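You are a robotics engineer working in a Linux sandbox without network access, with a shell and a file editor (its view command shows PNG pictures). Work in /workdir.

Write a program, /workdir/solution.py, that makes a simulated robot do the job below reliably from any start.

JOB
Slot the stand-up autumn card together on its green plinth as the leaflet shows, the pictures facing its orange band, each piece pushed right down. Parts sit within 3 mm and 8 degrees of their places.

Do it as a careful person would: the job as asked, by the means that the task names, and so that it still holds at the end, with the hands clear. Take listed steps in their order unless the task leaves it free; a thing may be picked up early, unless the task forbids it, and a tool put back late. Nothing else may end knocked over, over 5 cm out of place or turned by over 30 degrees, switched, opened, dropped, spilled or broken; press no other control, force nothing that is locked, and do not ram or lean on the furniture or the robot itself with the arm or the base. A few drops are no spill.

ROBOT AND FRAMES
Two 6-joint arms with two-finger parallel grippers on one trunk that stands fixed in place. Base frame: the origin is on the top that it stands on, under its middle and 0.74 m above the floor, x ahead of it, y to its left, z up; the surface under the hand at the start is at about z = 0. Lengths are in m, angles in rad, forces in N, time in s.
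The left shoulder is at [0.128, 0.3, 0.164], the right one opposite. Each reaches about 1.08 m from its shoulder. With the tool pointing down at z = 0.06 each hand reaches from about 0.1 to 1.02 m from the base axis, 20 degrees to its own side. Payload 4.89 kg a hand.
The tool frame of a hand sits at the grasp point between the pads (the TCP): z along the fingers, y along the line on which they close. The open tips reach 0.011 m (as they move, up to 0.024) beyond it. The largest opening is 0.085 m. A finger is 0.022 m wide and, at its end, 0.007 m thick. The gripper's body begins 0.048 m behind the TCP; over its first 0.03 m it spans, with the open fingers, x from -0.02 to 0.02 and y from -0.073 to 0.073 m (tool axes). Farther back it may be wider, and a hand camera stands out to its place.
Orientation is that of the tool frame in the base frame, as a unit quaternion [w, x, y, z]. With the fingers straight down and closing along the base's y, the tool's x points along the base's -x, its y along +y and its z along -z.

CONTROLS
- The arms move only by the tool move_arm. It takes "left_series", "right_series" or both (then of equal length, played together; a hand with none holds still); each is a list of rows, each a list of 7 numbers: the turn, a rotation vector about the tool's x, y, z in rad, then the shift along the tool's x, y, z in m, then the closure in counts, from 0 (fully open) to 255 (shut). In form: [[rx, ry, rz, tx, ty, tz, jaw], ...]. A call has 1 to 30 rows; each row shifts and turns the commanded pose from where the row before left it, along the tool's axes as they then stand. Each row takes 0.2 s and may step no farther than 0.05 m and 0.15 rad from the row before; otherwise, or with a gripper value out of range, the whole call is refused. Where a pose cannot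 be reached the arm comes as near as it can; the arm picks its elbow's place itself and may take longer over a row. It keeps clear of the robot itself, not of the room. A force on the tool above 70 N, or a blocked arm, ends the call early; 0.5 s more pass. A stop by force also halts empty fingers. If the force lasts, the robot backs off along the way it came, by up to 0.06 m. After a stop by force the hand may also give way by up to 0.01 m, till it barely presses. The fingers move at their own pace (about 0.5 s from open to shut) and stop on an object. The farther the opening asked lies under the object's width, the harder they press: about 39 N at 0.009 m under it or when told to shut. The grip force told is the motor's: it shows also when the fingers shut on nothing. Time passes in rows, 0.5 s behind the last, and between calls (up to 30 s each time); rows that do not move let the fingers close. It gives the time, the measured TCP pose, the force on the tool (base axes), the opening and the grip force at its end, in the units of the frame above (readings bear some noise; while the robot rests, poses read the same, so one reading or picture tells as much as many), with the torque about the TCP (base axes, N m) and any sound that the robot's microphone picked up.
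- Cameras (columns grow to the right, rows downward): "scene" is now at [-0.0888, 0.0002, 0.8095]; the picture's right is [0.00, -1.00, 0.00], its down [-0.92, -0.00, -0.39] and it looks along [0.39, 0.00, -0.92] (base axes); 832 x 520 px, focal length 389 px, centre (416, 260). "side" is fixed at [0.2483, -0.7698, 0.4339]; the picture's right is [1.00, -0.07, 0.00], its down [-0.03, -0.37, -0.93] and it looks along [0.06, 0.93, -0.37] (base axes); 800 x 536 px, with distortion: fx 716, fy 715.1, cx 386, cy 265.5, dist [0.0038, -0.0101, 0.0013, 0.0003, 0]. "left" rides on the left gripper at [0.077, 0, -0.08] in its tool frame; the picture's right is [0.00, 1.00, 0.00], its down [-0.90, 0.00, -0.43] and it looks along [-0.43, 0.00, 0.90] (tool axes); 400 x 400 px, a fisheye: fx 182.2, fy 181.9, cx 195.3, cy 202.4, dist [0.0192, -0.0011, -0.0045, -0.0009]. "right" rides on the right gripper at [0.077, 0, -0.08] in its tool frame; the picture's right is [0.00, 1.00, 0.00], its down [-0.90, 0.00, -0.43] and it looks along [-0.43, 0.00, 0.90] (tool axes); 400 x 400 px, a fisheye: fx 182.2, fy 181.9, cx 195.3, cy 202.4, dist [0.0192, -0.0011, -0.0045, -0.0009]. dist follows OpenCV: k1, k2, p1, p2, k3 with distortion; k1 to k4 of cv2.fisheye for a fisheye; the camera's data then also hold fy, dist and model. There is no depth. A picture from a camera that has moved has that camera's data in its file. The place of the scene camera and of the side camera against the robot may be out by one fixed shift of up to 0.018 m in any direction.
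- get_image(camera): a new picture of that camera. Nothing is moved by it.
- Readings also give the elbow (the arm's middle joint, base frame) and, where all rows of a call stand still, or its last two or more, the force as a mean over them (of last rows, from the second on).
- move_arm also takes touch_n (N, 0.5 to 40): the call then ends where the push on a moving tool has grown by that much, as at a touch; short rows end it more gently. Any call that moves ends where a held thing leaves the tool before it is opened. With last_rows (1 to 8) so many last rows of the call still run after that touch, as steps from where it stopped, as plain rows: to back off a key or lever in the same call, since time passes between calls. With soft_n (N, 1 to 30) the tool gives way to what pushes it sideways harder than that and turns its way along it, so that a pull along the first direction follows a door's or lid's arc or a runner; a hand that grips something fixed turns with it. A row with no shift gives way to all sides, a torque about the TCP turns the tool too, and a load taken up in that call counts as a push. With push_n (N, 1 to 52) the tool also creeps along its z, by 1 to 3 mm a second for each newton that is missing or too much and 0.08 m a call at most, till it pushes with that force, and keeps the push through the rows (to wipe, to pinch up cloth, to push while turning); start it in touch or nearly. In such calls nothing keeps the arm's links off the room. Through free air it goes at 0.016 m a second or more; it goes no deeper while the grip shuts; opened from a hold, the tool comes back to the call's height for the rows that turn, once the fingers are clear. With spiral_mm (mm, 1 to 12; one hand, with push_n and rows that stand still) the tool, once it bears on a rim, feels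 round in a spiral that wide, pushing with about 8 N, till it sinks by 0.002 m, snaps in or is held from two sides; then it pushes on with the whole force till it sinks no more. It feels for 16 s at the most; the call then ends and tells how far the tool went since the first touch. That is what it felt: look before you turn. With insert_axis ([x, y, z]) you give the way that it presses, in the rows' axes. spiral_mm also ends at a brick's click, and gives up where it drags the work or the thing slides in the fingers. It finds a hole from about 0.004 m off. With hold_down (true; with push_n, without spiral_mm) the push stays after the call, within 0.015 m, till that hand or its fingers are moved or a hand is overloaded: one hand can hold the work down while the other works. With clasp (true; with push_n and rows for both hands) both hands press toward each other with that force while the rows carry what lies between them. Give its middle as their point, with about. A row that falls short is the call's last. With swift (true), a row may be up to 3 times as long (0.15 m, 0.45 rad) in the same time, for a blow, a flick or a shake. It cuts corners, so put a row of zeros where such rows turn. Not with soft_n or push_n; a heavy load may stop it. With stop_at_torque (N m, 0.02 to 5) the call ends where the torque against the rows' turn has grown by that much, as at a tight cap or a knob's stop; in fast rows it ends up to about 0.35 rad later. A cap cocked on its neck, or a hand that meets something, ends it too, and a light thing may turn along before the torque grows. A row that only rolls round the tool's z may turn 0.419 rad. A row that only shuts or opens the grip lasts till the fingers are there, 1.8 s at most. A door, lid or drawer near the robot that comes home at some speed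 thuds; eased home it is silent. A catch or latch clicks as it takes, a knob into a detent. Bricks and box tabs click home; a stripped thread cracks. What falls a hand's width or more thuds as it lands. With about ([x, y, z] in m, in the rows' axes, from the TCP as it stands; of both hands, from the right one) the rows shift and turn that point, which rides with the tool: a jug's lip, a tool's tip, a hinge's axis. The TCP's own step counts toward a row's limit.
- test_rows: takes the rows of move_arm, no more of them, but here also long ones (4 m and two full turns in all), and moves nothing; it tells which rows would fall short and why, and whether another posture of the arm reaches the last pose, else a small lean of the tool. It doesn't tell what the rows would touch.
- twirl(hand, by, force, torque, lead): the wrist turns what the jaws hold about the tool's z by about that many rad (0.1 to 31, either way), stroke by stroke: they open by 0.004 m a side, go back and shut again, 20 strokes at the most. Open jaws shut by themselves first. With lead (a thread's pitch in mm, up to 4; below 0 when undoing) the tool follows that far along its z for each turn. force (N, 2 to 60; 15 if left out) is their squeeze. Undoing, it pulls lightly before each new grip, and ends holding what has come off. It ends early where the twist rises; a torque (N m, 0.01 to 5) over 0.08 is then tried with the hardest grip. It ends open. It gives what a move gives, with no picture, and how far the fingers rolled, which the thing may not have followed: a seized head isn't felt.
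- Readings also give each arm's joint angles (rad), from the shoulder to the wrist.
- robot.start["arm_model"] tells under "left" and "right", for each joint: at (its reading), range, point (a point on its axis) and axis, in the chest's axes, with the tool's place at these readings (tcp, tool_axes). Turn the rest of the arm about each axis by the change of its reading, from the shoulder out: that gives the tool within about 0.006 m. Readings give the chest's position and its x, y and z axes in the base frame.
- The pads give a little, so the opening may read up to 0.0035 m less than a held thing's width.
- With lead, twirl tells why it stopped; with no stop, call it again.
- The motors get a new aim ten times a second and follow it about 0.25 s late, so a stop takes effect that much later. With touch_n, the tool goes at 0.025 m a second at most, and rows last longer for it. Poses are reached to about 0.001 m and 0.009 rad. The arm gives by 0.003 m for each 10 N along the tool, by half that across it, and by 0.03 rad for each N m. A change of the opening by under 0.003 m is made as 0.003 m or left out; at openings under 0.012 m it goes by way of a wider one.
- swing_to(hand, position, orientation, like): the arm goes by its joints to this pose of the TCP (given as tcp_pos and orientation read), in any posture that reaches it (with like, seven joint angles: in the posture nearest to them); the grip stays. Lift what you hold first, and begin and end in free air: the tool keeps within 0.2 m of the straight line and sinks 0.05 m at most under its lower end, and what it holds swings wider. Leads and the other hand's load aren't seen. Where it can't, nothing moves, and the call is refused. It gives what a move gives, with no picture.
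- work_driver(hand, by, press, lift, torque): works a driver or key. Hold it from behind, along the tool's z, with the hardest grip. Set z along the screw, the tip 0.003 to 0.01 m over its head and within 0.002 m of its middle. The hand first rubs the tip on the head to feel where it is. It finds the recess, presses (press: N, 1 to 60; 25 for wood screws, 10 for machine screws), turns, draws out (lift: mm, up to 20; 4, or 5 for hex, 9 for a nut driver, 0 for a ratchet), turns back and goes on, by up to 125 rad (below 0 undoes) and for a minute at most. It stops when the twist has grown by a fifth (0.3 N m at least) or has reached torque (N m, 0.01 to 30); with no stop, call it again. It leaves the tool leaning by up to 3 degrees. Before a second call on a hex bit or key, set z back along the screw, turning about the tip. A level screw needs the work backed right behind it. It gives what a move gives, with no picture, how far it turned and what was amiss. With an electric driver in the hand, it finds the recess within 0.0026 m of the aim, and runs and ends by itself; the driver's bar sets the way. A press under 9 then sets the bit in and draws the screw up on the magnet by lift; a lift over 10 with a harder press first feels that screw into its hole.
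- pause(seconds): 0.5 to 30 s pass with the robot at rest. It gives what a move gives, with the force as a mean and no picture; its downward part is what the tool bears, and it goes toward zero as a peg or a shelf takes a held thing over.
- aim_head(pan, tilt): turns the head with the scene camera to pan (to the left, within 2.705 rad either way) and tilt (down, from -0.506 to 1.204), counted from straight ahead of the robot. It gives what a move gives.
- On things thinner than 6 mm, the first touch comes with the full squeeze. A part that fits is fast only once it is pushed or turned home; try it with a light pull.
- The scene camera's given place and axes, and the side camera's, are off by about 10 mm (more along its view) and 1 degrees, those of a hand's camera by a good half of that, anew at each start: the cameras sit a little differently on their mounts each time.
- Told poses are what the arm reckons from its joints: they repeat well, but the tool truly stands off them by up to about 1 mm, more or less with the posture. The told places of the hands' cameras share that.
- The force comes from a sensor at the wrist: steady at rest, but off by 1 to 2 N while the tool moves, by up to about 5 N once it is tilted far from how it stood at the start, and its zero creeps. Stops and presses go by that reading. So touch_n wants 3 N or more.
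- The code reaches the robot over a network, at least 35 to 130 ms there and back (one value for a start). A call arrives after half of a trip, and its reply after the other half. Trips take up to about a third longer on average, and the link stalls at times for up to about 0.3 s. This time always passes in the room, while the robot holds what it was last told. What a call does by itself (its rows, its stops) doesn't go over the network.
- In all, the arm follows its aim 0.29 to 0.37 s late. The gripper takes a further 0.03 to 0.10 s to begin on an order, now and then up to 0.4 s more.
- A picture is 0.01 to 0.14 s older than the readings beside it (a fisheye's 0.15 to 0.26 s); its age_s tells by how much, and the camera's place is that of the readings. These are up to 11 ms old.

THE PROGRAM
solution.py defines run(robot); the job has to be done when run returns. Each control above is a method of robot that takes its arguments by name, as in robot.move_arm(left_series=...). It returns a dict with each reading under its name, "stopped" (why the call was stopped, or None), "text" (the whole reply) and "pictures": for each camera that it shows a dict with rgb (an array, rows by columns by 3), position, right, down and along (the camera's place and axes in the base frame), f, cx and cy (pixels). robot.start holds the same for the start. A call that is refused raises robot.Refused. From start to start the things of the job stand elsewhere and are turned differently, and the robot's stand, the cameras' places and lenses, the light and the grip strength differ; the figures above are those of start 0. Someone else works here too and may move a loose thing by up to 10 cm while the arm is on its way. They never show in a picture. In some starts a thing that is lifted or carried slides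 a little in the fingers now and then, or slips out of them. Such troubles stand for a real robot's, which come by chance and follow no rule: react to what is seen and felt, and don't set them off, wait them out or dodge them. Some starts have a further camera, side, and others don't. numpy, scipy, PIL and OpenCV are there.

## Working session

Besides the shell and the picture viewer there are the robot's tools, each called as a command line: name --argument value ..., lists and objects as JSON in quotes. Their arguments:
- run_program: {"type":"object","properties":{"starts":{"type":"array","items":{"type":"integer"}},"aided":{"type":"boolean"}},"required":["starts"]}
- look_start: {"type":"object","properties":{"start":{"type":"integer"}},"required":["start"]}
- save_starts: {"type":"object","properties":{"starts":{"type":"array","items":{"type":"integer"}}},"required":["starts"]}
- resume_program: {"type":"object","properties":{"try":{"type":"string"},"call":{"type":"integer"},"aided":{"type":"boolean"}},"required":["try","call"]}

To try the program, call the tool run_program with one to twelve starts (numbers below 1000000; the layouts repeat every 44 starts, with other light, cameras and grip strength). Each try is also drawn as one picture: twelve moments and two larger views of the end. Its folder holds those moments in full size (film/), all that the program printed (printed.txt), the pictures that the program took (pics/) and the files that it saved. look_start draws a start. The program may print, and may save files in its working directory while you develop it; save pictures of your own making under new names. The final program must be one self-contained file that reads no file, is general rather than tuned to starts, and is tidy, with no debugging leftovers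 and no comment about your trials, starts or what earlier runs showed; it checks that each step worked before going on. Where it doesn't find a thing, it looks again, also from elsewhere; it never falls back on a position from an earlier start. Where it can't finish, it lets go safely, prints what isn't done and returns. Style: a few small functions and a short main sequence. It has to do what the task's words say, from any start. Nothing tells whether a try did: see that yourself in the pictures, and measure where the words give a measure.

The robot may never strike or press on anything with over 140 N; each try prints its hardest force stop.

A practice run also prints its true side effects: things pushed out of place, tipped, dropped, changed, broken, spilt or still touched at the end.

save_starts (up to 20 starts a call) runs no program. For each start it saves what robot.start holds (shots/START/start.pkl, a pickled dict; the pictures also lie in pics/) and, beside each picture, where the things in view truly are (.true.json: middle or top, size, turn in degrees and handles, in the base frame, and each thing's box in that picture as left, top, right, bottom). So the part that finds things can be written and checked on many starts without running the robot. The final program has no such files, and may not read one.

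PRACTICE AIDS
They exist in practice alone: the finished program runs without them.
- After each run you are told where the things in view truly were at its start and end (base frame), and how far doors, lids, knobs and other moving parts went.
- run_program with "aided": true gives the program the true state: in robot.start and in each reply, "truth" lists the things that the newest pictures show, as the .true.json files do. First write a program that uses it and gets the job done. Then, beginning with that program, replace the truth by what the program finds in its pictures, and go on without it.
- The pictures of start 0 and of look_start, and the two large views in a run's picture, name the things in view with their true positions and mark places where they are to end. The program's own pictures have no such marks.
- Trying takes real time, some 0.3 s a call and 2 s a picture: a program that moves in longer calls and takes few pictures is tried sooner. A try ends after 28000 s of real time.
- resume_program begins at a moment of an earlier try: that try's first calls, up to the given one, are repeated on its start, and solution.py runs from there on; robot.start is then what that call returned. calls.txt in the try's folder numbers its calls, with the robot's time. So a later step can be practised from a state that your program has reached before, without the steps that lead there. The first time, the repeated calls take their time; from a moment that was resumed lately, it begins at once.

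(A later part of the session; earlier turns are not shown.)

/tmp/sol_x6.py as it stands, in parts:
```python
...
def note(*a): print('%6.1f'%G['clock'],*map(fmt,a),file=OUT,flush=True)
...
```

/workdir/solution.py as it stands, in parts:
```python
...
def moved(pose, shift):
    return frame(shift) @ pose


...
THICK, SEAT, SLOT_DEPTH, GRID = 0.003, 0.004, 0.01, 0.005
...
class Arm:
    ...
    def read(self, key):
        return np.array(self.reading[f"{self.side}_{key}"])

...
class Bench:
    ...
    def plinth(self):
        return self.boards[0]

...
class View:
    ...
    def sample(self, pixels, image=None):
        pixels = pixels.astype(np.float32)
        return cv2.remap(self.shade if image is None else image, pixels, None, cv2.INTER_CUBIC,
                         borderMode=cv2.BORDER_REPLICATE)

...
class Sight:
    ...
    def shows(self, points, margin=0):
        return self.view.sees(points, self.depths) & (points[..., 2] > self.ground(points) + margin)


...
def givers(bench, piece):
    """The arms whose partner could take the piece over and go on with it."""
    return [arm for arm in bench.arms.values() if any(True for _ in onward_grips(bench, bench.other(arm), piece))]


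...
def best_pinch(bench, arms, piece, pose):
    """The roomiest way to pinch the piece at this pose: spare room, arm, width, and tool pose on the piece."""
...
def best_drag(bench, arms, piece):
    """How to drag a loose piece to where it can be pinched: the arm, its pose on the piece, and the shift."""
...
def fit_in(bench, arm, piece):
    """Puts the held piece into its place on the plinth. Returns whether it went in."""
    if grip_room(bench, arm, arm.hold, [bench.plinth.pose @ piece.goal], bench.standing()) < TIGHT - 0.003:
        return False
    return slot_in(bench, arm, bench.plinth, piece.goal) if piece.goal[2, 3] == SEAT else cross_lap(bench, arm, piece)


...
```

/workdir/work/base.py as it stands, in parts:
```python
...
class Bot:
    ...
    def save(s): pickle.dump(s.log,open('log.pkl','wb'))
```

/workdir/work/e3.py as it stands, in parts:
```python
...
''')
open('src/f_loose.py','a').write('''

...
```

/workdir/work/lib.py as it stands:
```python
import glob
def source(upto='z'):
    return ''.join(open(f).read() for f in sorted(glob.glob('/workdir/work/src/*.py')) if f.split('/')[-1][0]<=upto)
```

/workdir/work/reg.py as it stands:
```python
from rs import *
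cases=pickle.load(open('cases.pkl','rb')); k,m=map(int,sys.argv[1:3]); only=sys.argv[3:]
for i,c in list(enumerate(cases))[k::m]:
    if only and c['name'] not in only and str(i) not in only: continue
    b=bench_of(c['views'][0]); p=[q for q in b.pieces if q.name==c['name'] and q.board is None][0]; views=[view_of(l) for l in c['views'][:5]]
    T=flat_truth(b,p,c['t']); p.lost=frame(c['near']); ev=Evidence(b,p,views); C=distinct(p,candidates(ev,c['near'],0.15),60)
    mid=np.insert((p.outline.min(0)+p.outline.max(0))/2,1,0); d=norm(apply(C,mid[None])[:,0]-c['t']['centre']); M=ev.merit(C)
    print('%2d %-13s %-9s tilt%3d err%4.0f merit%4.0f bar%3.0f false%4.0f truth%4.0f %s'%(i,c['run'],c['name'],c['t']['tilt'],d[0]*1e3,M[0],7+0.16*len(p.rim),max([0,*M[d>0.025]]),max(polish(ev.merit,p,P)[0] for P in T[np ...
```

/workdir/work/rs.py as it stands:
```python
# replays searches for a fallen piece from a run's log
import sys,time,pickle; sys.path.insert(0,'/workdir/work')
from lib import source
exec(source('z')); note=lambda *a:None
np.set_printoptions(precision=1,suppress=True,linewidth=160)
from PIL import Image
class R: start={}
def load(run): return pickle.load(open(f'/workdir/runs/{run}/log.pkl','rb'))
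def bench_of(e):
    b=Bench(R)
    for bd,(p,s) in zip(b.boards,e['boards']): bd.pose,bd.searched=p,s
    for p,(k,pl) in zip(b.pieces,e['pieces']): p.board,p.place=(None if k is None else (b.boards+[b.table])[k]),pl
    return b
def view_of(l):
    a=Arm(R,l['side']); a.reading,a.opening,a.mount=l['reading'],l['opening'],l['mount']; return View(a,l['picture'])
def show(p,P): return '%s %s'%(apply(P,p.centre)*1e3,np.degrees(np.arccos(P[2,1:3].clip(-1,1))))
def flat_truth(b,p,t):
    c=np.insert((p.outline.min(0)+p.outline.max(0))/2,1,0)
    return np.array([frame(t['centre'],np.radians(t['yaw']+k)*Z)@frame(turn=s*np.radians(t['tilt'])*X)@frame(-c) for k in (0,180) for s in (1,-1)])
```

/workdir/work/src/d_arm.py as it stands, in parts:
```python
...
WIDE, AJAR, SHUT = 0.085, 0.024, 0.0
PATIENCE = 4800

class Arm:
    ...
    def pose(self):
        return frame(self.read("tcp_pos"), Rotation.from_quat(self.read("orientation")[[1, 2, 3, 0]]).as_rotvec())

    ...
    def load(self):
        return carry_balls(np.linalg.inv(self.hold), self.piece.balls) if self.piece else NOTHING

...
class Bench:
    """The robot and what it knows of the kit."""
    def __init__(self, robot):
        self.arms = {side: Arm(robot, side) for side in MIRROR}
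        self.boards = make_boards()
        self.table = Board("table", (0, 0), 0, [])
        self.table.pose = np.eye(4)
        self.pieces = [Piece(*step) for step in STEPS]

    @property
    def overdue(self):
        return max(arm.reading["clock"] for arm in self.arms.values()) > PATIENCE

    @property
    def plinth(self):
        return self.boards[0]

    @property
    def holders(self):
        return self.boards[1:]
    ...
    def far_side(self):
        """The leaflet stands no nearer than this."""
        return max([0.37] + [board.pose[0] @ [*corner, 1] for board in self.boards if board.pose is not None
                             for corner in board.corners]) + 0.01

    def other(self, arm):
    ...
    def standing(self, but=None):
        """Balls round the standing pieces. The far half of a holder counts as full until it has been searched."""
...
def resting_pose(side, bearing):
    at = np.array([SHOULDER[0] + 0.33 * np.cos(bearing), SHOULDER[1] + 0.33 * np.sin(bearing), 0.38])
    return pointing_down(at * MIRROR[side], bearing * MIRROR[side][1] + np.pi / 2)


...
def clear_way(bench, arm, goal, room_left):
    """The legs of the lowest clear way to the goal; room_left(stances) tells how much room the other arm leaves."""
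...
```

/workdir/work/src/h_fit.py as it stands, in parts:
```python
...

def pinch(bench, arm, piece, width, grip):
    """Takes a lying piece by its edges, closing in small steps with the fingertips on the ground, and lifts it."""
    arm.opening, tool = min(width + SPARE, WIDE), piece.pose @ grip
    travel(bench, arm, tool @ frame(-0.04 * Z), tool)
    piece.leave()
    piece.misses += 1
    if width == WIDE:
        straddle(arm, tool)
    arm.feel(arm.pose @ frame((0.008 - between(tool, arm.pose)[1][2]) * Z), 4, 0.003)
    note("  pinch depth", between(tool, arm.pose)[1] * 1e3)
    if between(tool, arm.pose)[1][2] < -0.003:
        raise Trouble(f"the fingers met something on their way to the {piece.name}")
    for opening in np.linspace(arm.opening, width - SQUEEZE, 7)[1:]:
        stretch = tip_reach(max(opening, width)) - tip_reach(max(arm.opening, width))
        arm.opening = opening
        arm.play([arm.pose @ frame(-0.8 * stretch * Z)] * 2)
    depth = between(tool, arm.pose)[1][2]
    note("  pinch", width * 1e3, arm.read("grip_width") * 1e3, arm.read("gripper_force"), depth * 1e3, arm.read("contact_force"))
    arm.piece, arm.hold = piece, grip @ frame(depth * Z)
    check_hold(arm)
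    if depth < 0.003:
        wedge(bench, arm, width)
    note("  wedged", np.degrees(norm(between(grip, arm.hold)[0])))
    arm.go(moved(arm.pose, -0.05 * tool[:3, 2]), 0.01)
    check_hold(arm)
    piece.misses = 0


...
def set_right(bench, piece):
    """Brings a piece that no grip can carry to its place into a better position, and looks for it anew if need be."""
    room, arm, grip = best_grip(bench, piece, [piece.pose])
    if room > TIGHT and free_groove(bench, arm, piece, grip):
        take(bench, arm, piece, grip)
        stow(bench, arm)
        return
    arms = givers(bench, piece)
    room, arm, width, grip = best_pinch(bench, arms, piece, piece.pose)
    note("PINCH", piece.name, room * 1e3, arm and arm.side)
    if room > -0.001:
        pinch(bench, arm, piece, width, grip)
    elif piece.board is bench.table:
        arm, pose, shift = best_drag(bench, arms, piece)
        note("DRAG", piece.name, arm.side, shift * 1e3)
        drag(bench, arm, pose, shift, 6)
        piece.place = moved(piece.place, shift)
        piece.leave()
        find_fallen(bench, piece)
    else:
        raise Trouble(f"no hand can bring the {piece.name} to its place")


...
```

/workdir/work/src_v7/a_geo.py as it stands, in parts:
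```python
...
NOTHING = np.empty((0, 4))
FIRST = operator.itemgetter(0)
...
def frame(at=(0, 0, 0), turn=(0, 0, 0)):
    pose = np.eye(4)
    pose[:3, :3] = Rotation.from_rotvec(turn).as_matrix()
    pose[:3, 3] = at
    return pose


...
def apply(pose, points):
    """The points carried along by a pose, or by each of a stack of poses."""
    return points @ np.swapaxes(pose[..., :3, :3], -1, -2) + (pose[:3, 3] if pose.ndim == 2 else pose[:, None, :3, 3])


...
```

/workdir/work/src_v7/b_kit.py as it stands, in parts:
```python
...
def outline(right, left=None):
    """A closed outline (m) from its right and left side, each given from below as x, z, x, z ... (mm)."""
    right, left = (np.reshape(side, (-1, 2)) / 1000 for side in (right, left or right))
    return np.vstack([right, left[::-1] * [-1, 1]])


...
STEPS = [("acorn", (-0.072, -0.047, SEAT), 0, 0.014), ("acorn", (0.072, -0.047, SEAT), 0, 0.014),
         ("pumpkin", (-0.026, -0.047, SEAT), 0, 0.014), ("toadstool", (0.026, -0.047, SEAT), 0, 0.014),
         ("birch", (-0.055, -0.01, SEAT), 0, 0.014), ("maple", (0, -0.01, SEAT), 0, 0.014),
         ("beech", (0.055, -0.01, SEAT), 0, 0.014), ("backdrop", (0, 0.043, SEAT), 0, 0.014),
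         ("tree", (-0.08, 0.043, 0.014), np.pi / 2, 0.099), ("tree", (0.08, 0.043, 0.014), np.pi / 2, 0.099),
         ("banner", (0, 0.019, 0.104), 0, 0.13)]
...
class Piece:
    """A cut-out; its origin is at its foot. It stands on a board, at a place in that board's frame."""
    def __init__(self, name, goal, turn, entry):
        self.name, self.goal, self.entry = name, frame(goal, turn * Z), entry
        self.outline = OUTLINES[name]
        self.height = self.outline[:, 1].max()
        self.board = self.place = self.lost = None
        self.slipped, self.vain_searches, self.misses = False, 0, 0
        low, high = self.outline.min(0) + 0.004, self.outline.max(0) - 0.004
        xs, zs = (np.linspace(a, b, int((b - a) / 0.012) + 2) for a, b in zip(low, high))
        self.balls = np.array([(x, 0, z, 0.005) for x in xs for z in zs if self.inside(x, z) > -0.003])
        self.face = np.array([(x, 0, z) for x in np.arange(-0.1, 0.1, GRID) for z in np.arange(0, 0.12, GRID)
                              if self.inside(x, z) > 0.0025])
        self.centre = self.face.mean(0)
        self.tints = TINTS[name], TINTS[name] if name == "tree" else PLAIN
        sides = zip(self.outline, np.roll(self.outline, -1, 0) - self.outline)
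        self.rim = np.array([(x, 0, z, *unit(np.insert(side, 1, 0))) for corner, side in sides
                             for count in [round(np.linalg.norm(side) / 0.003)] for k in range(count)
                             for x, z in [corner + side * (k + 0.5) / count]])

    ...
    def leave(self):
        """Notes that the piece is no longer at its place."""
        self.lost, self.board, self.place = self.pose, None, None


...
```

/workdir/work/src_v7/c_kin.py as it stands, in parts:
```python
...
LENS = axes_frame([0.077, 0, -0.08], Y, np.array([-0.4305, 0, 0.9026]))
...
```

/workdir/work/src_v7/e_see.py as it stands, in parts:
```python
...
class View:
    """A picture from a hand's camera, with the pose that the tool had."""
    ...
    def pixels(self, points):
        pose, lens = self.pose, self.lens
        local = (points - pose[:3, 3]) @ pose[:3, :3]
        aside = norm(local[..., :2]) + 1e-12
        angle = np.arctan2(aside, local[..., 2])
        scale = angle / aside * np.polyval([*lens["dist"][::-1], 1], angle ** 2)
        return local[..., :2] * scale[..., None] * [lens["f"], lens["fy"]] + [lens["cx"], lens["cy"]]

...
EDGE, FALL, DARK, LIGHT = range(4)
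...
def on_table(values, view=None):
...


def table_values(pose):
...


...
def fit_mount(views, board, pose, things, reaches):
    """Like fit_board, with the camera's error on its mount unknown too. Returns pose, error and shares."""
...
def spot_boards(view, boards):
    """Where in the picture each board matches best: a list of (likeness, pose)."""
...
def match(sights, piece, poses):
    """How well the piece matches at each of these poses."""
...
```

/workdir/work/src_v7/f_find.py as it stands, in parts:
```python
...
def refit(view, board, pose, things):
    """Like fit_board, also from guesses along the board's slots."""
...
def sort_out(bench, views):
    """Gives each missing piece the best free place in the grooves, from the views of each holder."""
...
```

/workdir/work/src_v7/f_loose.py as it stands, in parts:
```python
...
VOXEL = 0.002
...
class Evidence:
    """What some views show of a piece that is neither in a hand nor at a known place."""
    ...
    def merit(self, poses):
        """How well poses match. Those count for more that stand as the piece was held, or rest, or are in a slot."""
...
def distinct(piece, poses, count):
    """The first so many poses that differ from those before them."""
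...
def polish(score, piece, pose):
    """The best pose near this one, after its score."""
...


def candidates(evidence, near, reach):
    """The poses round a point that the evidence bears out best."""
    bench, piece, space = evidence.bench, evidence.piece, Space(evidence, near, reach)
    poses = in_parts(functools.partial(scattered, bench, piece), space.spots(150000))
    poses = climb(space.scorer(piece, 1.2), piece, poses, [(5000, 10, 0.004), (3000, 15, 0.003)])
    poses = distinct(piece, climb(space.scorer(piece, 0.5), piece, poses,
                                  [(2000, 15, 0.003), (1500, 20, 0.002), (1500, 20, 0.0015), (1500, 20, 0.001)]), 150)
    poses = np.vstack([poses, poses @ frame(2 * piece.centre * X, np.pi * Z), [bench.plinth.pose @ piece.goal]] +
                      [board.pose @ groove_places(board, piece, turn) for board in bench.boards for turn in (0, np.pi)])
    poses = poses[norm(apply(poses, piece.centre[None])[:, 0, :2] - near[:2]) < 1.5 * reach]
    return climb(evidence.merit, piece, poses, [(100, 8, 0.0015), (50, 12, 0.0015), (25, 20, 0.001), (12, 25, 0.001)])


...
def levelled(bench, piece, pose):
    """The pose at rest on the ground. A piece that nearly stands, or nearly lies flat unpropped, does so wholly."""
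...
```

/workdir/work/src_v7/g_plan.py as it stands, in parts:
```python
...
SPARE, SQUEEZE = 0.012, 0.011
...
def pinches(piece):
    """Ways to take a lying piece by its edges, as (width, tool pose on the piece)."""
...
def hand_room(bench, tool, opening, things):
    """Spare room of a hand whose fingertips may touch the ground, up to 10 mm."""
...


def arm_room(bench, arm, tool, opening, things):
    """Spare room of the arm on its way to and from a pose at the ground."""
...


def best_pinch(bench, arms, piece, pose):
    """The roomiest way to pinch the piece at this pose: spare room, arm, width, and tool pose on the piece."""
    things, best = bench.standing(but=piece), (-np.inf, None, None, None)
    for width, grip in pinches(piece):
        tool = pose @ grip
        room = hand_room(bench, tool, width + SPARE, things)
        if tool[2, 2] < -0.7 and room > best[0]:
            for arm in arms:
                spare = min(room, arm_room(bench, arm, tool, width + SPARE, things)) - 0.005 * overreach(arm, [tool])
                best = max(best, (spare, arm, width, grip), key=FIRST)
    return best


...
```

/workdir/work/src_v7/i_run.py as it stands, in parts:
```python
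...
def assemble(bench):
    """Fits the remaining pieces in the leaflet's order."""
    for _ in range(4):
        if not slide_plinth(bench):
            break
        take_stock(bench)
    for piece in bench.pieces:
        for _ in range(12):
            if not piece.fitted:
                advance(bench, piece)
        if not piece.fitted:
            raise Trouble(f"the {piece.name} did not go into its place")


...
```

```bash
cd /workdir/work; cat > t47.py <<'E'
import sys,json,glob,time,pickle; sys.path.insert(0,'/workdir/work')
from lib import source
from PIL import Image
exec(''.join(l for l in source().splitlines(True) if not l.strip().startswith('note(')))
D='/workdir/runs/042_start339/pics/'
class Rb: start={}
b=Bench(Rb)
def view(n):
    f=glob.glob(D+'%03d_*.json'%n)[0]; side=f.split('_')[-1][:-5]; p=json.load(open(f)); p['rgb']=np.array(Image.open(f[:-4]+'png').convert('RGB'))
    R=np.stack([p[k] for k in('right','down','along')],1)@LENS[:3,:3].T; arm=b.arms[side]
    arm.reading={side+'_tcp_pos':np.array(p['position'])-R@LENS[:3,3]}; arm.opening=AJAR
    return View(arm,p)
N=sorted(int(f.split('/')[-1].split('_')[0]) for f in glob.glob(D+'*.json'))
if __name__=='__main__':
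    for n in N:
        if 20<=n<130 or 272<n<480:
            v=view(n); print(n,v.arm.side[0],np.round(v.pose[:3,3],3),end='; ')
    print()
    for n in (20,25,33): print(n,[(round(s,2),np.round(table_values(p),3)) for s,p in spot_boards(view(n),b.boards)])
E
python t47.py
```

```text
20 r [ 0.249 -0.2    0.34 ]; 25 r [ 0.25  -0.001  0.34 ]; 33 l [0.25  0.249 0.34 ]; 38 l [ 0.333 -0.049  0.231]; 43 l [ 0.395 -0.085  0.23 ]; 48 l [ 0.29  -0.026  0.26 ]; 53 l [ 0.368 -0.11   0.23 ]; 58 l [ 0.333 -0.05   0.231]; 66 r [ 0.338 -0.051  0.23 ]; 71 r [ 0.277 -0.085  0.228]; 76 r [ 0.294 -0.075  0.259]; 80 r [ 0.302 -0.11   0.229]; 85 r [ 0.338 -0.049  0.228]; 90 r [ 0.376 -0.262  0.239]; 94 r [ 0.298 -0.272  0.24 ]; 99 r [ 0.2   -0.285  0.239]; 103 r [ 0.12  -0.295  0.24 ]; 110 l [0.42  0.204 0.24 ]; 115 l [0.341 0.21  0.24 ]; 119 l [0.24  0.218 0.24 ]; 124 l [0.161 0.224 0.24 ]; 283 r [ 0.27  -0.243  0.241]; 294 r [ 0.344 -0.025  0.209]; 307 l [0.335 0.295 0.253]; 326 r [ 0.25  -0.2    0.339]; 329 r [ 0.249 -0.     0.339]; 336 l [0.251 0.25  0.341]; 342 r [0.216 0.049 0.26 ]; 346 r [0.275 0.002 0.259]; 351 r [ 0.358 -0.064  0.259]; 355 r [ 0.429 -0.12   0.258]; 362 l [0.503 0.008 0.24 ]; 368 l [0.516 0.163 0.241]; 371 l [0.373 0.222 0.241]; 375 l [0.271 0.105 0.24 ]; 380 l [ 0.352 -0.027  0.24 ]; 385 l [0.11  0.206 0.241]; 389 l [0.107 0.037 0.24 ]; 393 l [0.275 0.032 0.241]; 397 l [0.28  0.202 0.241]; 401 l [0.552 0.085 0.24 ]; 405 l [0.469 0.216 0.24 ]; 409 l [0.32  0.179 0.24 ]; 413 l [0.308 0.024 0.241]; 418 l [ 0.452 -0.034  0.241]; 423 l [0.413 0.094 0.28 ]; 427 l [0.427 0.292 0.28 ]; 431 l [0.231 0.305 0.281]; 435 l [0.216 0.109 0.281]; 440 l [0.333 0.376 0.24 ]; 444 l [0.275 0.232 0.24 ]; 449 l [0.392 0.132 0.24 ]; 453 l [0.525 0.214 0.241]; 458 l [0.489 0.365 0.24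 ]; 463 l [0.333 0.471 0.281]; 467 l [0.141 0.265 0.281]; 471 l [0.339 0.273 0.281]; 478 r [ 0.303 -0.163  0.239]; 
20 [(0.98, array([ 0.335, -0.048, -2.234])), (0.78, array([ 0.251, -0.284,  1.71 ])), (0.45, array([ 0.234, -0.319,  1.71 ]))]
25 [(0.98, array([ 0.334, -0.049, -2.234])), (0.74, array([ 0.249, -0.283,  1.676])), (0.67, array([0.289, 0.217, 1.501]))]
33 [(0.61, array([ 0.339, -0.05 , -2.234])), (0.72, array([0.273, 0.259, 1.501])), (0.65, array([0.292, 0.22 , 1.501]))]
```

```bash
cd /workdir/work; cat > t48.py <<'E'
from t47 import *
pl=b.plinth; pl.pose=on_table((0.338,-0.049,-2.234))
for side,ns in(('left',(38,43,48,53,58)),('right',(66,71,76,80,85))):
    pose,err,sh=fit_mount([view(n) for n in ns],pl,pl.pose,NOTHING,(16,10,6,3,1.5,1.5)); b.arms[side].mount=err; b.arms[side].calibrated=True; pl.pose=pose
b.boards[1].pose=refit(view(94),b.boards[1],on_table((0.249,-0.283,1.676)),NOTHING)[0]
b.boards[2].pose=refit(view(115),b.boards[2],on_table((0.291,0.218,1.501)),NOTHING)[0]
sort_out(b,{h:[(v,h.pose) for v in map(view,ns)] for h,ns in zip(b.holders,((90,94,99,103),(110,115,119,124)))})
print([(p.name,p.board and p.board.name) for p in b.pieces])
for p in b.pieces[:7]: p.board,p.place=pl,p.goal
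p=b.pieces[7]; print('was',np.round(table_values(p.pose),3)); p.leave(); print('far',b.far_side,'bar',7+0.16*len(p.rim),[np.round(table_values(x.pose),3) for x in b.boards])
if __name__=='__main__':
    ns=eval(sys.argv[1]); views=[view(n) for n in ns]; near=np.mean([v.pose[:3,3] for v in views],0)*[1,1,0]
    ev=Evidence(b,p,views); mid=np.insert((p.outline.min(0)+p.outline.max(0))/2,1,0)
    T=np.array([frame((0.456,0.181,0.0025),a*Z)@frame(turn=-np.pi/2*X*s)@frame(-mid) for a in np.arange(0,6.28,0.02) for s in(1,-1)])
    m,P=max((polish(ev.merit,p,P) for P in T[np.argsort(-ev.merit(T))[:2]]),key=FIRST); print('truth',m,np.round(P,3),'match',match(ev.sights,p,P[None]))
    pickle.dump(P,open('P339.pkl','wb'))
    C=distinct(p,candidates(ev,near,0.15),6); print([(np.round(apply(c,mid),3).tolist(),round(c[2,1],2),round(x)) for c,x in zip(C,ev.merit(C))])
    ims=[]
    for v,h in zip(views,ev.maps):
        im=np.ascontiguousarray(v.lens['rgb'].copy())
        for q,col in((P,(0,255,0)),(C[0],(255,0,0))):
            for px in v.pixels(apply(q,p.rim[::3,:3])): cv2.circle(im,np.round(px).astype(int),1,col,-1)
        ims.append(np.vstack([im,np.uint8(np.dstack([h[...,0],h[...,1],h[...,1]]).clip(0,1)*255)]))
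    Image.fromarray(np.hstack(ims[:4])).save(sys.argv[2])
E
time (python t48.py "(362,368,371,375,380)" a.png & python t48.py "(440,444,449,453,458)" b.png; wait)
```

```text
[('acorn', 'small holder'), ('acorn', 'small holder'), ('pumpkin', 'large holder'), ('toadstool', 'small holder'), ('birch', 'small holder'), ('maple', 'large holder'), ('beech', 'small holder'), ('backdrop', 'large holder'), ('tree', 'large holder'), ('tree', 'large holder'), ('banner', 'large holder')]
was [ 0.379  0.214 -1.636]
far 0.46787149771546505 bar 44.28 [array([ 0.338, -0.049, -2.238]), array([ 0.254, -0.283,  1.702]), array([0.289, 0.221, 1.505])]
truth 52.601562442362095 [[-0.02  -0.031  0.999  0.409]
 [-1.    -0.007 -0.02   0.182]
 [ 0.008 -0.999 -0.031  0.004]
 [ 0.     0.     0.     1.   ]] match [188.46182881]
[([0.267, 0.256, 0.119], np.float64(0.03), 5), ([0.268, 0.215, 0.119], np.float64(0.01), 5), ([0.263, 0.209, 0.123], np.float64(0.04), 5), ([0.264, 0.171, 0.115], np.float64(-0.0), 5), ([0.262, 0.159, 0.121], np.float64(-0.01), 4), ([0.38, 0.227, 0.056], np.float64(-0.0), 4)]
[('acorn', 'small holder'), ('acorn', 'small holder'), ('pumpkin', 'large holder'), ('toadstool', 'small holder'), ('birch', 'small holder'), ('maple', 'large holder'), ('beech', 'small holder'), ('backdrop', 'large holder'), ('tree', 'large holder'), ('tree', 'large holder'), ('banner', 'large holder')]
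was [ 0.379  0.214 -1.636]
far 0.46787149771546505 bar 44.28 [array([ 0.338, -0.049, -2.238]), array([ 0.254, -0.283,  1.702]), array([0.289, 0.221, 1.505])]
truth 44.427645254122254 [[-0.019 -0.01   1.     0.408]
 [-1.     0.009 -0.019  0.182]
 [-0.009 -1.    -0.011  0.002]
 [ 0.     0.     0.     1.   ]] match [166.59517411]
[([0.268, 0.238, 0.114], np.float64(0.0), 6), ([0.242, 0.369, 0.103], np.float64(-0.09), 6), ([0.269, 0.214, 0.116], np.float64(-0.02), 6), ([0.352, 0.377, 0.041], np.float64(-0.05), 6), ([0.218, 0.39, 0.1], np.float64(0.12), 3), ([0.3, 0.221, 0.043], np.float64(-0.94), 2)]
real	0m22.437s
user	0m40.404s
sys	0m3.361s
```

View /workdir/work/b.png

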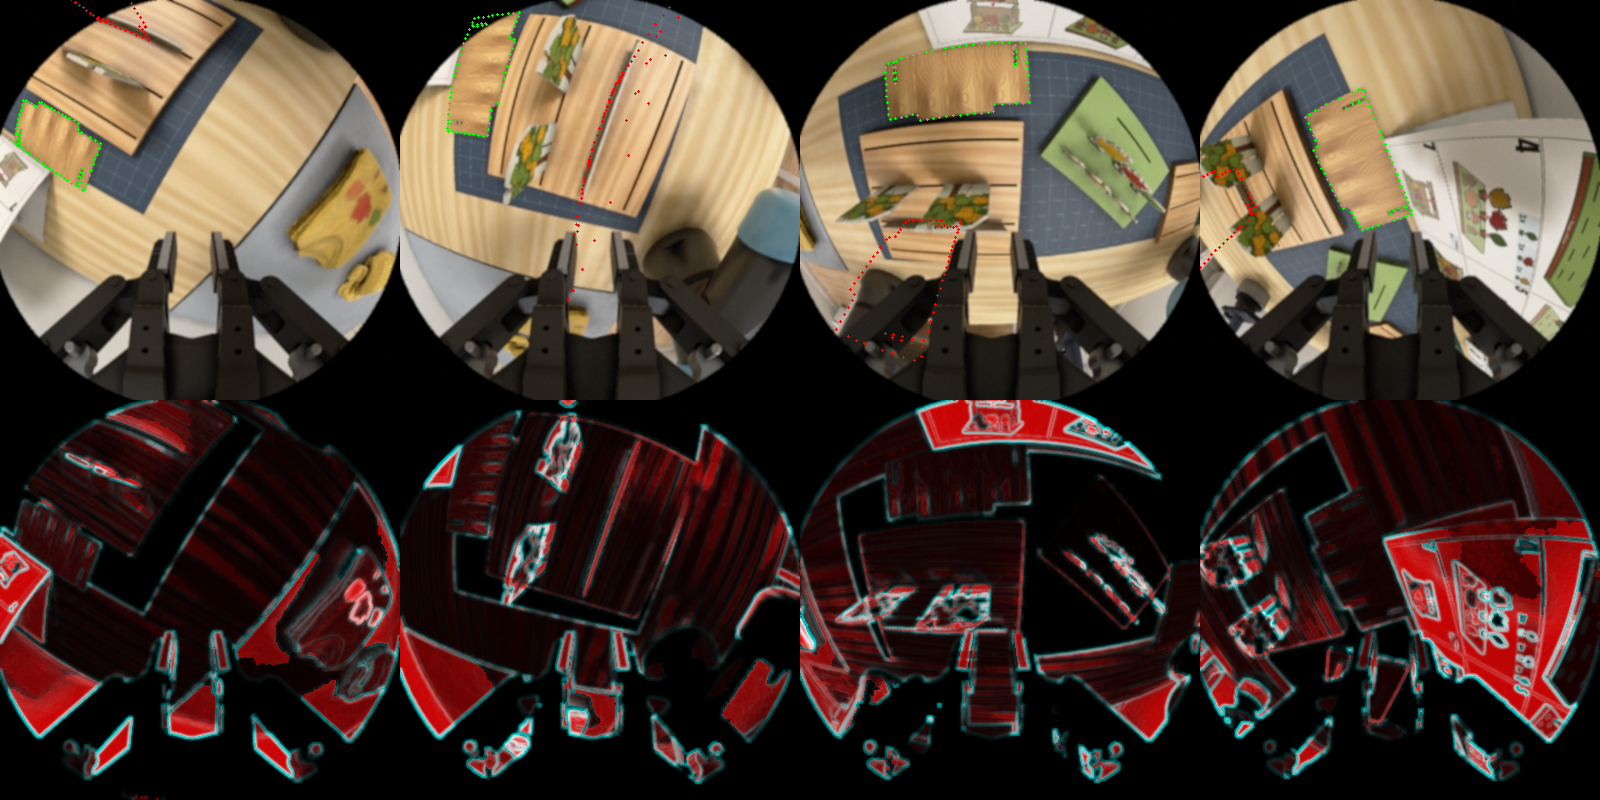

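```bash
cd /workdir/work; sed -n 716,727p ../solution.py; grep -n "LIGHT" src/*; cp -r src src_v8_before; python - <<'E'
import re
def sub(f,a,b):
    s=open('src/'+f).read(); assert s.count(a)==1,(f,a,s.count(a)); open('src/'+f,'w').write(s.replace(a,b))
sub('f_loose.py','''def candidates(evidence, near, reach):
''','''def shared_edges(sights, grid):
    """The edges that the views show at a grid of points on the table: their strength, with twice their angle."""
    edges = []
    for sight in sights:
        shade = sight.view.sample(sight.view.pixels(grid))
        slope = (cv2.Sobel(shade, -1, 0, 1) + 1j * cv2.Sobel(shade, -1, 1, 0)) / 8
        square = (slope ** 2).sum(2) * sight.shows(grid)
        edges.append(square / (np.abs(square) + 0.005))
    return np.mean(edges, 0)


def lying_flat(evidence, near, reach):
    """Poses flat on the table round a point at which the piece's outline runs along edges, whatever its colour."""
    piece, finds = evidence.piece, []
    size = int((reach + np.ptp(piece.outline, axis=0).max() / 2) / VOXEL)
    grid = np.dstack([*(near[:2, None, None] + VOXEL * np.mgrid[-size:size, -size:size]),
                      np.full((2 * size,) * 2, THICK)])
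    edges = np.fft.fft2(shared_edges(evidence.sights, grid))
    for side, yaw in itertools.product((1, -1), np.arange(120) * np.pi / 60):
        pose = frame(turn=yaw * Z) @ frame(turn=side * np.pi / 2 * X) @ frame(-piece.centre)
        cells = np.round(apply(pose, piece.rim[:, :3])[:, :2] / VOXEL).astype(int)
        pattern = np.zeros(edges.shape, complex)
        pattern[tuple(cells.T)] = -(piece.rim[:, 3:] @ pose[:3, :3].T @ [1, 1j, 0]) ** 2
        scores = np.fft.ifft2(edges * np.fft.fft2(pattern).conj()).real
        finds.append((scores.max(), moved(pose, grid.reshape(-1, 3)[scores.argmax()] - THICK / 2 * Z)))
    return np.array([pose for _, pose in sorted(finds, key=FIRST)[-30:]])


def candidates(evidence, near, reach):
''')
sub('f_loose.py','''[bench.plinth.pose @ piece.goal]] +
''','''[bench.plinth.pose @ piece.goal],
                       lying_flat(evidence, near, reach)] +
''')
E
cat >> t48.py <<'E'
    t=time.time(); F=lying_flat(ev,near,0.15); print('flat',round(time.time()-t,1),[(np.round(apply(c,mid)[:2],3).tolist(),round(x)) for c,x in zip(F[-4:],ev.merit(F[-4:]))])
    p.board,p.place=b.table,levelled(b,p,P); A=givers(b,p); print([a.side for a in A],best_pinch(b,A,p,p.pose)[:3])
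    try: d=best_drag(b,A,p); print('drag',d[0].side,np.round(d[1][:3,3],3),d[2])
    except Trouble as e: print(e)
    for far in (0.49,0.5,0.51,0.52,0.53,0.54):
        Bench.far_side=far; r=best_pinch(b,A,p,p.pose); print(far,round(r[0],4),r[1] and r[1].side,r[1] and np.round((p.pose@r[3])[:3,3],3))
E
sed -i 's/^b=Bench(Rb)/b=Bench(Rb)\nfor _a in b.arms.values(): pass/' t47.py
sed -i 's/^    ev=Evidence(b,p,views); mid/    for a in b.arms.values(): R=resting_pose(a.side,0.2); a.reading={a.side+"_tcp_pos":R[:3,3],a.side+"_orientation":Rotation.from_matrix(R[:3,:3]).as_quat()[[3,0,1,2]]}\n    ev=Evidence(b,p,views); mid/' t48.py
time (python t48.py "(362,368,371,375,380)" a.png > o1.txt 2>&1 & python t48.py "(440,444,449,453,458)" b.png > o2.txt 2>&1; wait); tail -n +8 o1.txt; tail -n +8 o2.txt
```

```text
CELL, CELLS = 0.002, 340


def from_above(view, height, cell=CELL):
    """The picture laid out on a level plane under the camera, and which of its cells are in view."""
    side = (np.arange(CELLS) - CELLS // 2) * cell
    points = np.dstack([*np.meshgrid(side + view.pose[0, 3], side + view.pose[1, 3]), np.full((CELLS, CELLS), height)])
    return view.sample(view.pixels(points)), view.sees(points, view.depths(NOTHING))


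def likeness(board, maps, flip):
src/e_see.py:65:EDGE, FALL, DARK, LIGHT = range(4)
[([0.457, 0.181, 0.002], np.float64(-1.0), 51), ([0.498, 0.13, 0.001], np.float64(1.0), 10), ([0.407, 0.037, -0.003], np.float64(-1.0), 7), ([0.262, 0.21, 0.124], np.float64(0.03), 5), ([0.263, 0.235, 0.119], np.float64(0.04), 5), ([0.266, 0.179, 0.116], np.float64(-0.01), 4)]
flat 1.6 [([0.456, 0.179], 39), ([0.456, 0.179], 29), ([0.456, 0.181], 38), ([0.456, 0.181], 49)]
['left', 'right'] (np.float64(-0.0442819194829301), <t47.Arm object at 0x7f5586680440>, 0.085)
drag left [0.458 0.181 0.026] [1.8369702e-18 3.0000000e-02 0.0000000e+00]
0.49 -0.0246 left [0.46  0.114 0.011]
0.5 -0.0157 left [0.46  0.114 0.011]
0.51 -0.0068 left [0.46  0.114 0.011]
0.52 0.0021 left [0.46  0.114 0.011]
0.53 0.005 left [0.46  0.114 0.011]
0.54 0.005 left [0.46  0.114 0.011]
[([0.456, 0.181, 0.002], np.float64(-1.0), 43), ([0.395, 0.33, -0.001], np.float64(1.0), 8), ([0.268, 0.233, 0.114], np.float64(0.01), 6), ([0.457, 0.284, 0.003], np.float64(1.0), 6), ([0.24, 0.369, 0.102], np.float64(-0.09), 6), ([0.456, 0.182, 0.003], np.float64(1.0), 34)]
flat 1.7 [([0.456, 0.182], 36), ([0.456, 0.182], 28), ([0.456, 0.182], 30), ([0.456, 0.18], 39)]
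['left', 'right'] (np.float64(-0.04389415282052393), <t47.Arm object at 0x7fec177d0440>, 0.085)
drag left [0.457 0.181 0.026] [1.8369702e-18 3.0000000e-02 0.0000000e+00]
0.49 -0.0242 left [0.46  0.114 0.011]
0.5 -0.0153 left [0.46  0.114 0.011]
0.51 -0.0064 left [0.46  0.114 0.011]
0.52 0.0025 left [0.46  0.114 0.011]
0.53 0.005 left [0.46  0.114 0.011]
0.54 0.005 left [0.46  0.114 0.011]
real	0m49.956s
user	1m29.095s
sys	0m3.866s
```

```bash
cd /workdir/work; python - <<'E'
def sub(f,a,b):
    s=open('src/'+f).read(); assert s.count(a)==1,(f,a,s.count(a)); open('src/'+f,'w').write(s.replace(a,b))
sub('e_see.py','EDGE, FALL, DARK, LIGHT = range(4)','EDGE, FALL, DARK, LIGHT = range(4)')
sub('b_kit.py','        self.slipped, self.vain_searches, self.misses = False, 0, 0\n','        self.slipped = self.dragged = False\n        self.begun = self.vain_searches = self.misses = 0\n')
sub('d_arm.py','PATIENCE = 4800','PATIENCE = 1500')
sub('d_arm.py','''        self.pieces = [Piece(*step) for step in STEPS]

    @property
    def overdue(self):
        return max(arm.reading["clock"] for arm in self.arms.values()) > PATIENCE
''','''        self.pieces = [Piece(*step) for step in STEPS]
        self.free_to = 0.37

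    @property
    def clock(self):
        return max(arm.reading["clock"] for arm in self.arms.values())

    @property
    def overdue(self):
        """Whether the latest piece has taken too long."""
        return self.clock > max(piece.begun for piece in self.pieces) + PATIENCE
''')
sub('d_arm.py','''        return max([0.37] + [board.pose[0] @ [*corner, 1] for board in self.boards if board.pose is not None
                             for corner in board.corners]) + 0.01
''','''        return max([self.free_to] + [board.pose[0] @ [*corner, 1] for board in self.boards if board.pose is not None
                                     for corner in board.corners]) + 0.01

    def as_far_as(self, piece):
        """This bench, with the room up to just behind a loose piece counted as free of the leaflet."""
        wider = copy.copy(self)
        wider.free_to = max(self.free_to, (apply(piece.pose, piece.rim[:, :3]) @ (X - Z / 2)).max() + 0.015)
        return wider
''')
sub('g_plan.py','''                best = max(best, (spare, arm, width, grip), key=FIRST)''','''                aside = abs(tool[1, 3] - bench.plinth.pose[1, 3])
                best = max(best, (spare + 0.001 * aside, arm, width, grip), key=FIRST)''')
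sub('h_fit.py','''    arms = givers(bench, piece)
    room, arm, width, grip = best_pinch(bench, arms, piece, piece.pose)
''','''    arms, scope = givers(bench, piece), bench.as_far_as(piece) if piece.dragged else bench
    room, arm, width, grip = best_pinch(scope, arms, piece, piece.pose)
''')
sub('h_fit.py','        pinch(bench, arm, piece, width, grip)\n    elif piece.board is bench.table:\n','        pinch(scope, arm, piece, width, grip)\n    elif piece.board is bench.table:\n        piece.dragged = True\n')
sub('h_fit.py','    piece.misses = 0\n','    piece.misses, piece.dragged = 0, False\n')
sub('i_run.py','''    for piece in bench.pieces:
        for _ in range(12):''','''    for piece in bench.pieces:
        piece.begun = piece.begun or bench.clock
        for _ in range(12):''')
E
sed -n 63,100p src/e_see.py; diff -r src_v8_before src | grep -c '^[<>]'
cat > t49.py <<'E'
from t48 import *
for a in b.arms.values(): R=resting_pose(a.side,0.2); a.reading={a.side+"_tcp_pos":R[:3,3],a.side+"_orientation":Rotation.from_matrix(R[:3,:3]).as_quat()[[3,0,1,2]],'clock':5}
P=pickle.load(open('P339.pkl','rb')); p.board,p.place=b.table,levelled(b,p,P); s=b.as_far_as(p); A=givers(b,p)
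r=best_pinch(s,A,p,p.pose); tool=p.pose@r[3]; print(b.far_side,s.far_side,r[0],r[1].side,np.round(tool[:3,3],3),b.overdue)
r[1].opening=WIDE; legs=clear_way(s,r[1],tool@frame(-0.04*Z),lambda st:0.005); print([np.round([q[:3,3] for q in l][::3],2).tolist() for l in legs])
E
python -c "
import pickle,collections;c=pickle.load(open('cases.pkl','rb'));print(len(c),[(i,x['name'],x['t']['tilt']) for i,x in enumerate(c)])"
python t49.py | tail -2; cat reg_a.txt reg_b.txt | sort -n | head -70
```

```text
EDGE, FALL, DARK, LIGHT = range(4)


def board_marks(board, eye):
    """Rows of point, direction and kind along a board's slots and rims, for a camera at eye in its frame."""
    marks = []
    for x, y, length in board.slots:
        marks += [(x + t * (length / 2 - 0.004), y, board.top, *X, DARK)
                  for t in np.linspace(-1, 1, int(length / 0.006) + 1)]
        marks += [(x + end * length / 2, y, board.top, *-end * Y, FALL) for end in (-1, 1)] * 2
    for out, along in ((X, Y), (Y, -X), (-X, -Y), (-Y, X)):
        reach, half = np.abs([out[:2], along[:2]]) @ board.size / 2
        marks += [(*(out * reach + along * t + board.top * Z), *along, FALL if eye @ out > reach + 0.03 else EDGE)
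                  for t in np.arange(0.005 - half, half, 0.007)]
    return np.array(marks)


def mark_pixels(view, pose, marks):
    """Where the marks fall in the picture, and the direction across each."""
    pixels = view.pixels(apply(pose, marks[:, :3]))
    along = unit(view.pixels(apply(pose, marks[:, :3] + 0.001 * marks[:, 3:6])) - pixels)
    return pixels, np.stack([-along[:, 1], along[:, 0]], 1)


def trace(view, pose, marks, reach):
    """Searches across each mark, reach pixels far. Returns the pixels found, the directions and their contrast."""
    pixels, across = mark_pixels(view, pose, marks)
    steps = np.arange(-reach - 5, reach + 5.1, 0.25)
    slope = gaussian_filter1d(view.sample(pixels[:, None] + steps[:, None] * across[:, None]), 2, axis=1, order=1) * 4
    rise, index = slope.mean(2), np.arange(len(steps))
    half = 0.0017 * view.lens["f"] / np.linalg.norm(apply(pose, marks[:, :3]) - view.pose[:3, 3], axis=1)
    half = np.round(4 * np.clip(half, 1, 4)).astype(int)[:, None]
    before, after = (np.take_along_axis(rise, np.clip(index + side * half, 0, len(steps) - 1), 1) for side in (-1, 1))
    band = (after - before) / 2 - 0.2 * np.abs(after + before)
    scores = np.choose(marks[:, 6:].astype(int), [np.linalg.norm(slope, axis=2) / np.sqrt(3), -rise, band, -band])
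    best = np.where(np.abs(steps) <= reach, scores, -1).argmax(1)
67
26 [(0, 'acorn', 0), (1, 'maple', 90), (2, 'maple', 90), (3, 'maple', 90), (4, 'tree', 90), (5, 'tree', 90), (6, 'tree', 80), (7, 'pumpkin', 90), (8, 'tree', 73), (9, 'tree', 74), (10, 'tree', 78), (11, 'tree', 2), (12, 'tree', 70), (13, 'beech', 103), (14, 'backdrop', 90), (15, 'backdrop', 90), (16, 'backdrop', 90), (17, 'backdrop', 73), (18, 'backdrop', 73), (19, 'backdrop', 73), (20, 'tree', 99), (21, 'tree', 78), (22, 'banner', 90), (23, 'banner', 90), (24, 'banner', 90), (25, 'banner', 90)]
0.46787149771546505 0.5299254187929466 0.00516323118401178 left [0.46  0.114 0.011] False
[[[0.38, 0.35, 0.38]], [[0.4, 0.35, 0.37], [0.43, 0.33, 0.33], [0.46, 0.3, 0.29], [0.48, 0.26, 0.24], [0.49, 0.23, 0.2], [0.49, 0.19, 0.15], [0.48, 0.15, 0.1], [0.46, 0.11, 0.05]], [[0.46, 0.11, 0.05]]]
 0 028_start29   acorn     tilt  0 err   1 merit  10 bar 14 false   9 truth  12 
 0 028_start29   acorn     tilt  0 err 108 merit  20 bar 14 false  20 truth  12 MISS
 1 028_start36   maple     tilt 90 err   1 merit  40 bar 21 false   7 truth  42 
 1 028_start36   maple     tilt 90 err   1 merit  49 bar 21 false   8 truth  51 
 2 028_start36   maple     tilt 90 err   1 merit  41 bar 21 false  10 truth  42 
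 2 028_start36   maple     tilt 90 err   1 merit  71 bar 21 false  12 truth  73 
 3 028_start36   maple     tilt 90 err   0 merit  38 bar 21 false  11 truth  40 
 3 028_start36   maple     tilt 90 err   0 merit  76 bar 21 false  14 truth  77 
 4 028_start41   tree      tilt 90 err   0 merit 151 bar 32 false  27 truth 156 
 4 028_start41   tree      tilt 90 err   1 merit 142 bar 32 false  30 truth 146 
 5 032_start41   tree      tilt 90 err   1 merit 134 bar 32 false  34 truth 140 
 5 032_start41   tree      tilt 90 err   1 merit 149 bar 32 false  41 truth 151 
 6 032_start41   tree      tilt 80 err   0 merit  97 bar 32 false  30 truth  98 
 6 032_start41   tree      tilt 80 err   1 merit 109 bar 32 false  23 truth 112 
 7 034_start132  pumpkin   tilt 90 err   1 merit  12 bar 16 false   5 truth  12 
 7 034_start132  pumpkin   tilt 90 err   1 merit  30 bar 16 false   4 truth  30 
 8 034_start138  tree      tilt 73 err   1 merit 115 bar 32 false  45 truth 127 
 8 034_start138  tree      tilt 73 err   1 merit 137 bar 32 false  52 truth 143 
 9 034_start138  tree      tilt 74 err   1 merit 144 bar 32 false  43 truth 154 
 9 034_start138  tree      tilt 74 err   2 merit 133 bar 32 false  38 truth 137 
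10 034_start138  tree      tilt 78 err   1 merit 143 bar 32 false  42 truth 146 
10 034_start138  tree      tilt 78 err   1 merit 151 bar 32 false  46 truth 156 
11 036_start202  tree      tilt  2 err   1 merit  59 bar 32 false  22 truth  68 
11 036_start202  tree      tilt  2 err   2 merit  53 bar 32 false  16 truth  59 
12 036_start202  tree      tilt 70 err   1 merit  92 bar 32 false  20 truth  92 
12 036_start202  tree      tilt 70 err   2 merit  90 bar 32 false  30 truth  96 
13 037_start181  beech     tilt103 err   0 merit  79 bar 20 false  32 truth  81 
13 037_start181  beech     tilt103 err   1 merit  86 bar 20 false  34 truth  87 
14 037_start181  backdrop  tilt 90 err   0 merit 117 bar 44 false  26 truth 119 
14 037_start181  backdrop  tilt 90 err 119 merit  10 bar 44 false  10 truth  62 MISS
15 037_start181  backdrop  tilt 90 err   0 merit 119 bar 44 false  26 truth 123 
15 037_start181  backdrop  tilt 90 err  92 merit  11 bar 44 false  11 truth  60 MISS
16 037_start181  backdrop  tilt 90 err   2 merit 119 bar 44 false  23 truth 124 
16 037_start181  backdrop  tilt 90 err 146 merit   9 bar 44 false   9 truth  61 MISS
17 037_start181  backdrop  tilt 73 err   2 merit 228 bar 44 false  26 truth 231 
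17 037_start181  backdrop  tilt 73 err  95 merit  22 bar 44 false  22 truth  86 MISS
18 037_start181  backdrop  tilt 73 err   2 merit 250 bar 44 false  26 truth 254 
18 037_start181  backdrop  tilt 73 err  98 merit  22 bar 44 false  22 truth  95 MISS
19 037_start181  backdrop  tilt 73 err   2 merit 108 bar 44 false  15 truth 114 
19 037_start181  backdrop  tilt 73 err 255 merit  15 bar 44 false  15 truth  65 MISS
20 037_start187  tree      tilt 99 err   0 merit 133 bar 32 false  24 truth 136 
20 037_start187  tree      tilt 99 err   1 merit 149 bar 32 false  45 truth 151 
21 037_start187  tree      tilt 78 err   0 merit 101 bar 32 false  36 truth 108 
21 037_start187  tree      tilt 78 err   1 merit  96 bar 32 false  26 truth  98 
22 037_start187  banner    tilt 90 err   1 merit  96 bar 33 false  51 truth 101 
22 037_start187  banner    tilt 90 err   1 merit 173 bar 33 false  82 truth 174 
23 037_start187  banner    tilt 90 err   1 merit 175 bar 33 false  64 truth 176 
23 037_start187  banner    tilt 90 err 107 merit  40 bar 33 false  40 truth  80 MISS
24 037_start187  banner    tilt 90 err   1 merit 139 bar 33 false  62 truth 140 
24 037_start187  banner    tilt 90 err 108 merit  47 bar 33 false  47 truth  74 MISS
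25 037_start187  banner    tilt 90 err   1 merit 113 bar 33 false  52 truth 115 
25 037_start187  banner    tilt 90 err 147 merit  51 bar 33 false  51 truth  59 MISS
```

```bash
cd /workdir/work; grep -n "trace(" src/*; cat >> t49.py <<'E'
th=b.standing(but=p)
for w,g in pinches(p):
    t=p.pose@g
    if t[2,2]<-0.7: print('END',np.round(t[:3,3],3),round(hand_room(s,t,w+SPARE,th),4),round(hand_room(s,t,w,th),4),[round(arm_room(s,a,t,w+SPARE,th),4) for a in A])
E
(python t49.py | grep END > o1.txt) & (timeout 100 python reg.py 0 1 0 7 13 14 | cat > o2.txt); wait; cat o1.txt o2.txt
```

```text
src/e_see.py:89:def trace(view, pose, marks, reach):
src/e_see.py:112:        found = [trace(view, pose_of(values, view), marks, reach) for view, marks in sights]
END [0.463 0.248 0.011] 0.0025 0.002 [0.005, 0.005]
END [0.463 0.248 0.011] 0.0025 0.002 [0.005, 0.005]
END [0.46  0.114 0.011] 0.0071 0.002 [0.005, 0.005]
END [0.46  0.114 0.011] 0.0071 0.002 [0.005, 0.005]
 0 028_start29   acorn     tilt  0 err   0 merit  11 bar 14 false   6 truth  12 
 7 034_start132  pumpkin   tilt 90 err   1 merit  30 bar 16 false   4 truth  30 
13 037_start181  beech     tilt103 err   1 merit  80 bar 20 false  30 truth  82 
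14 037_start181  backdrop  tilt 90 err   0 merit 116 bar 44 false  27 truth 120 
```

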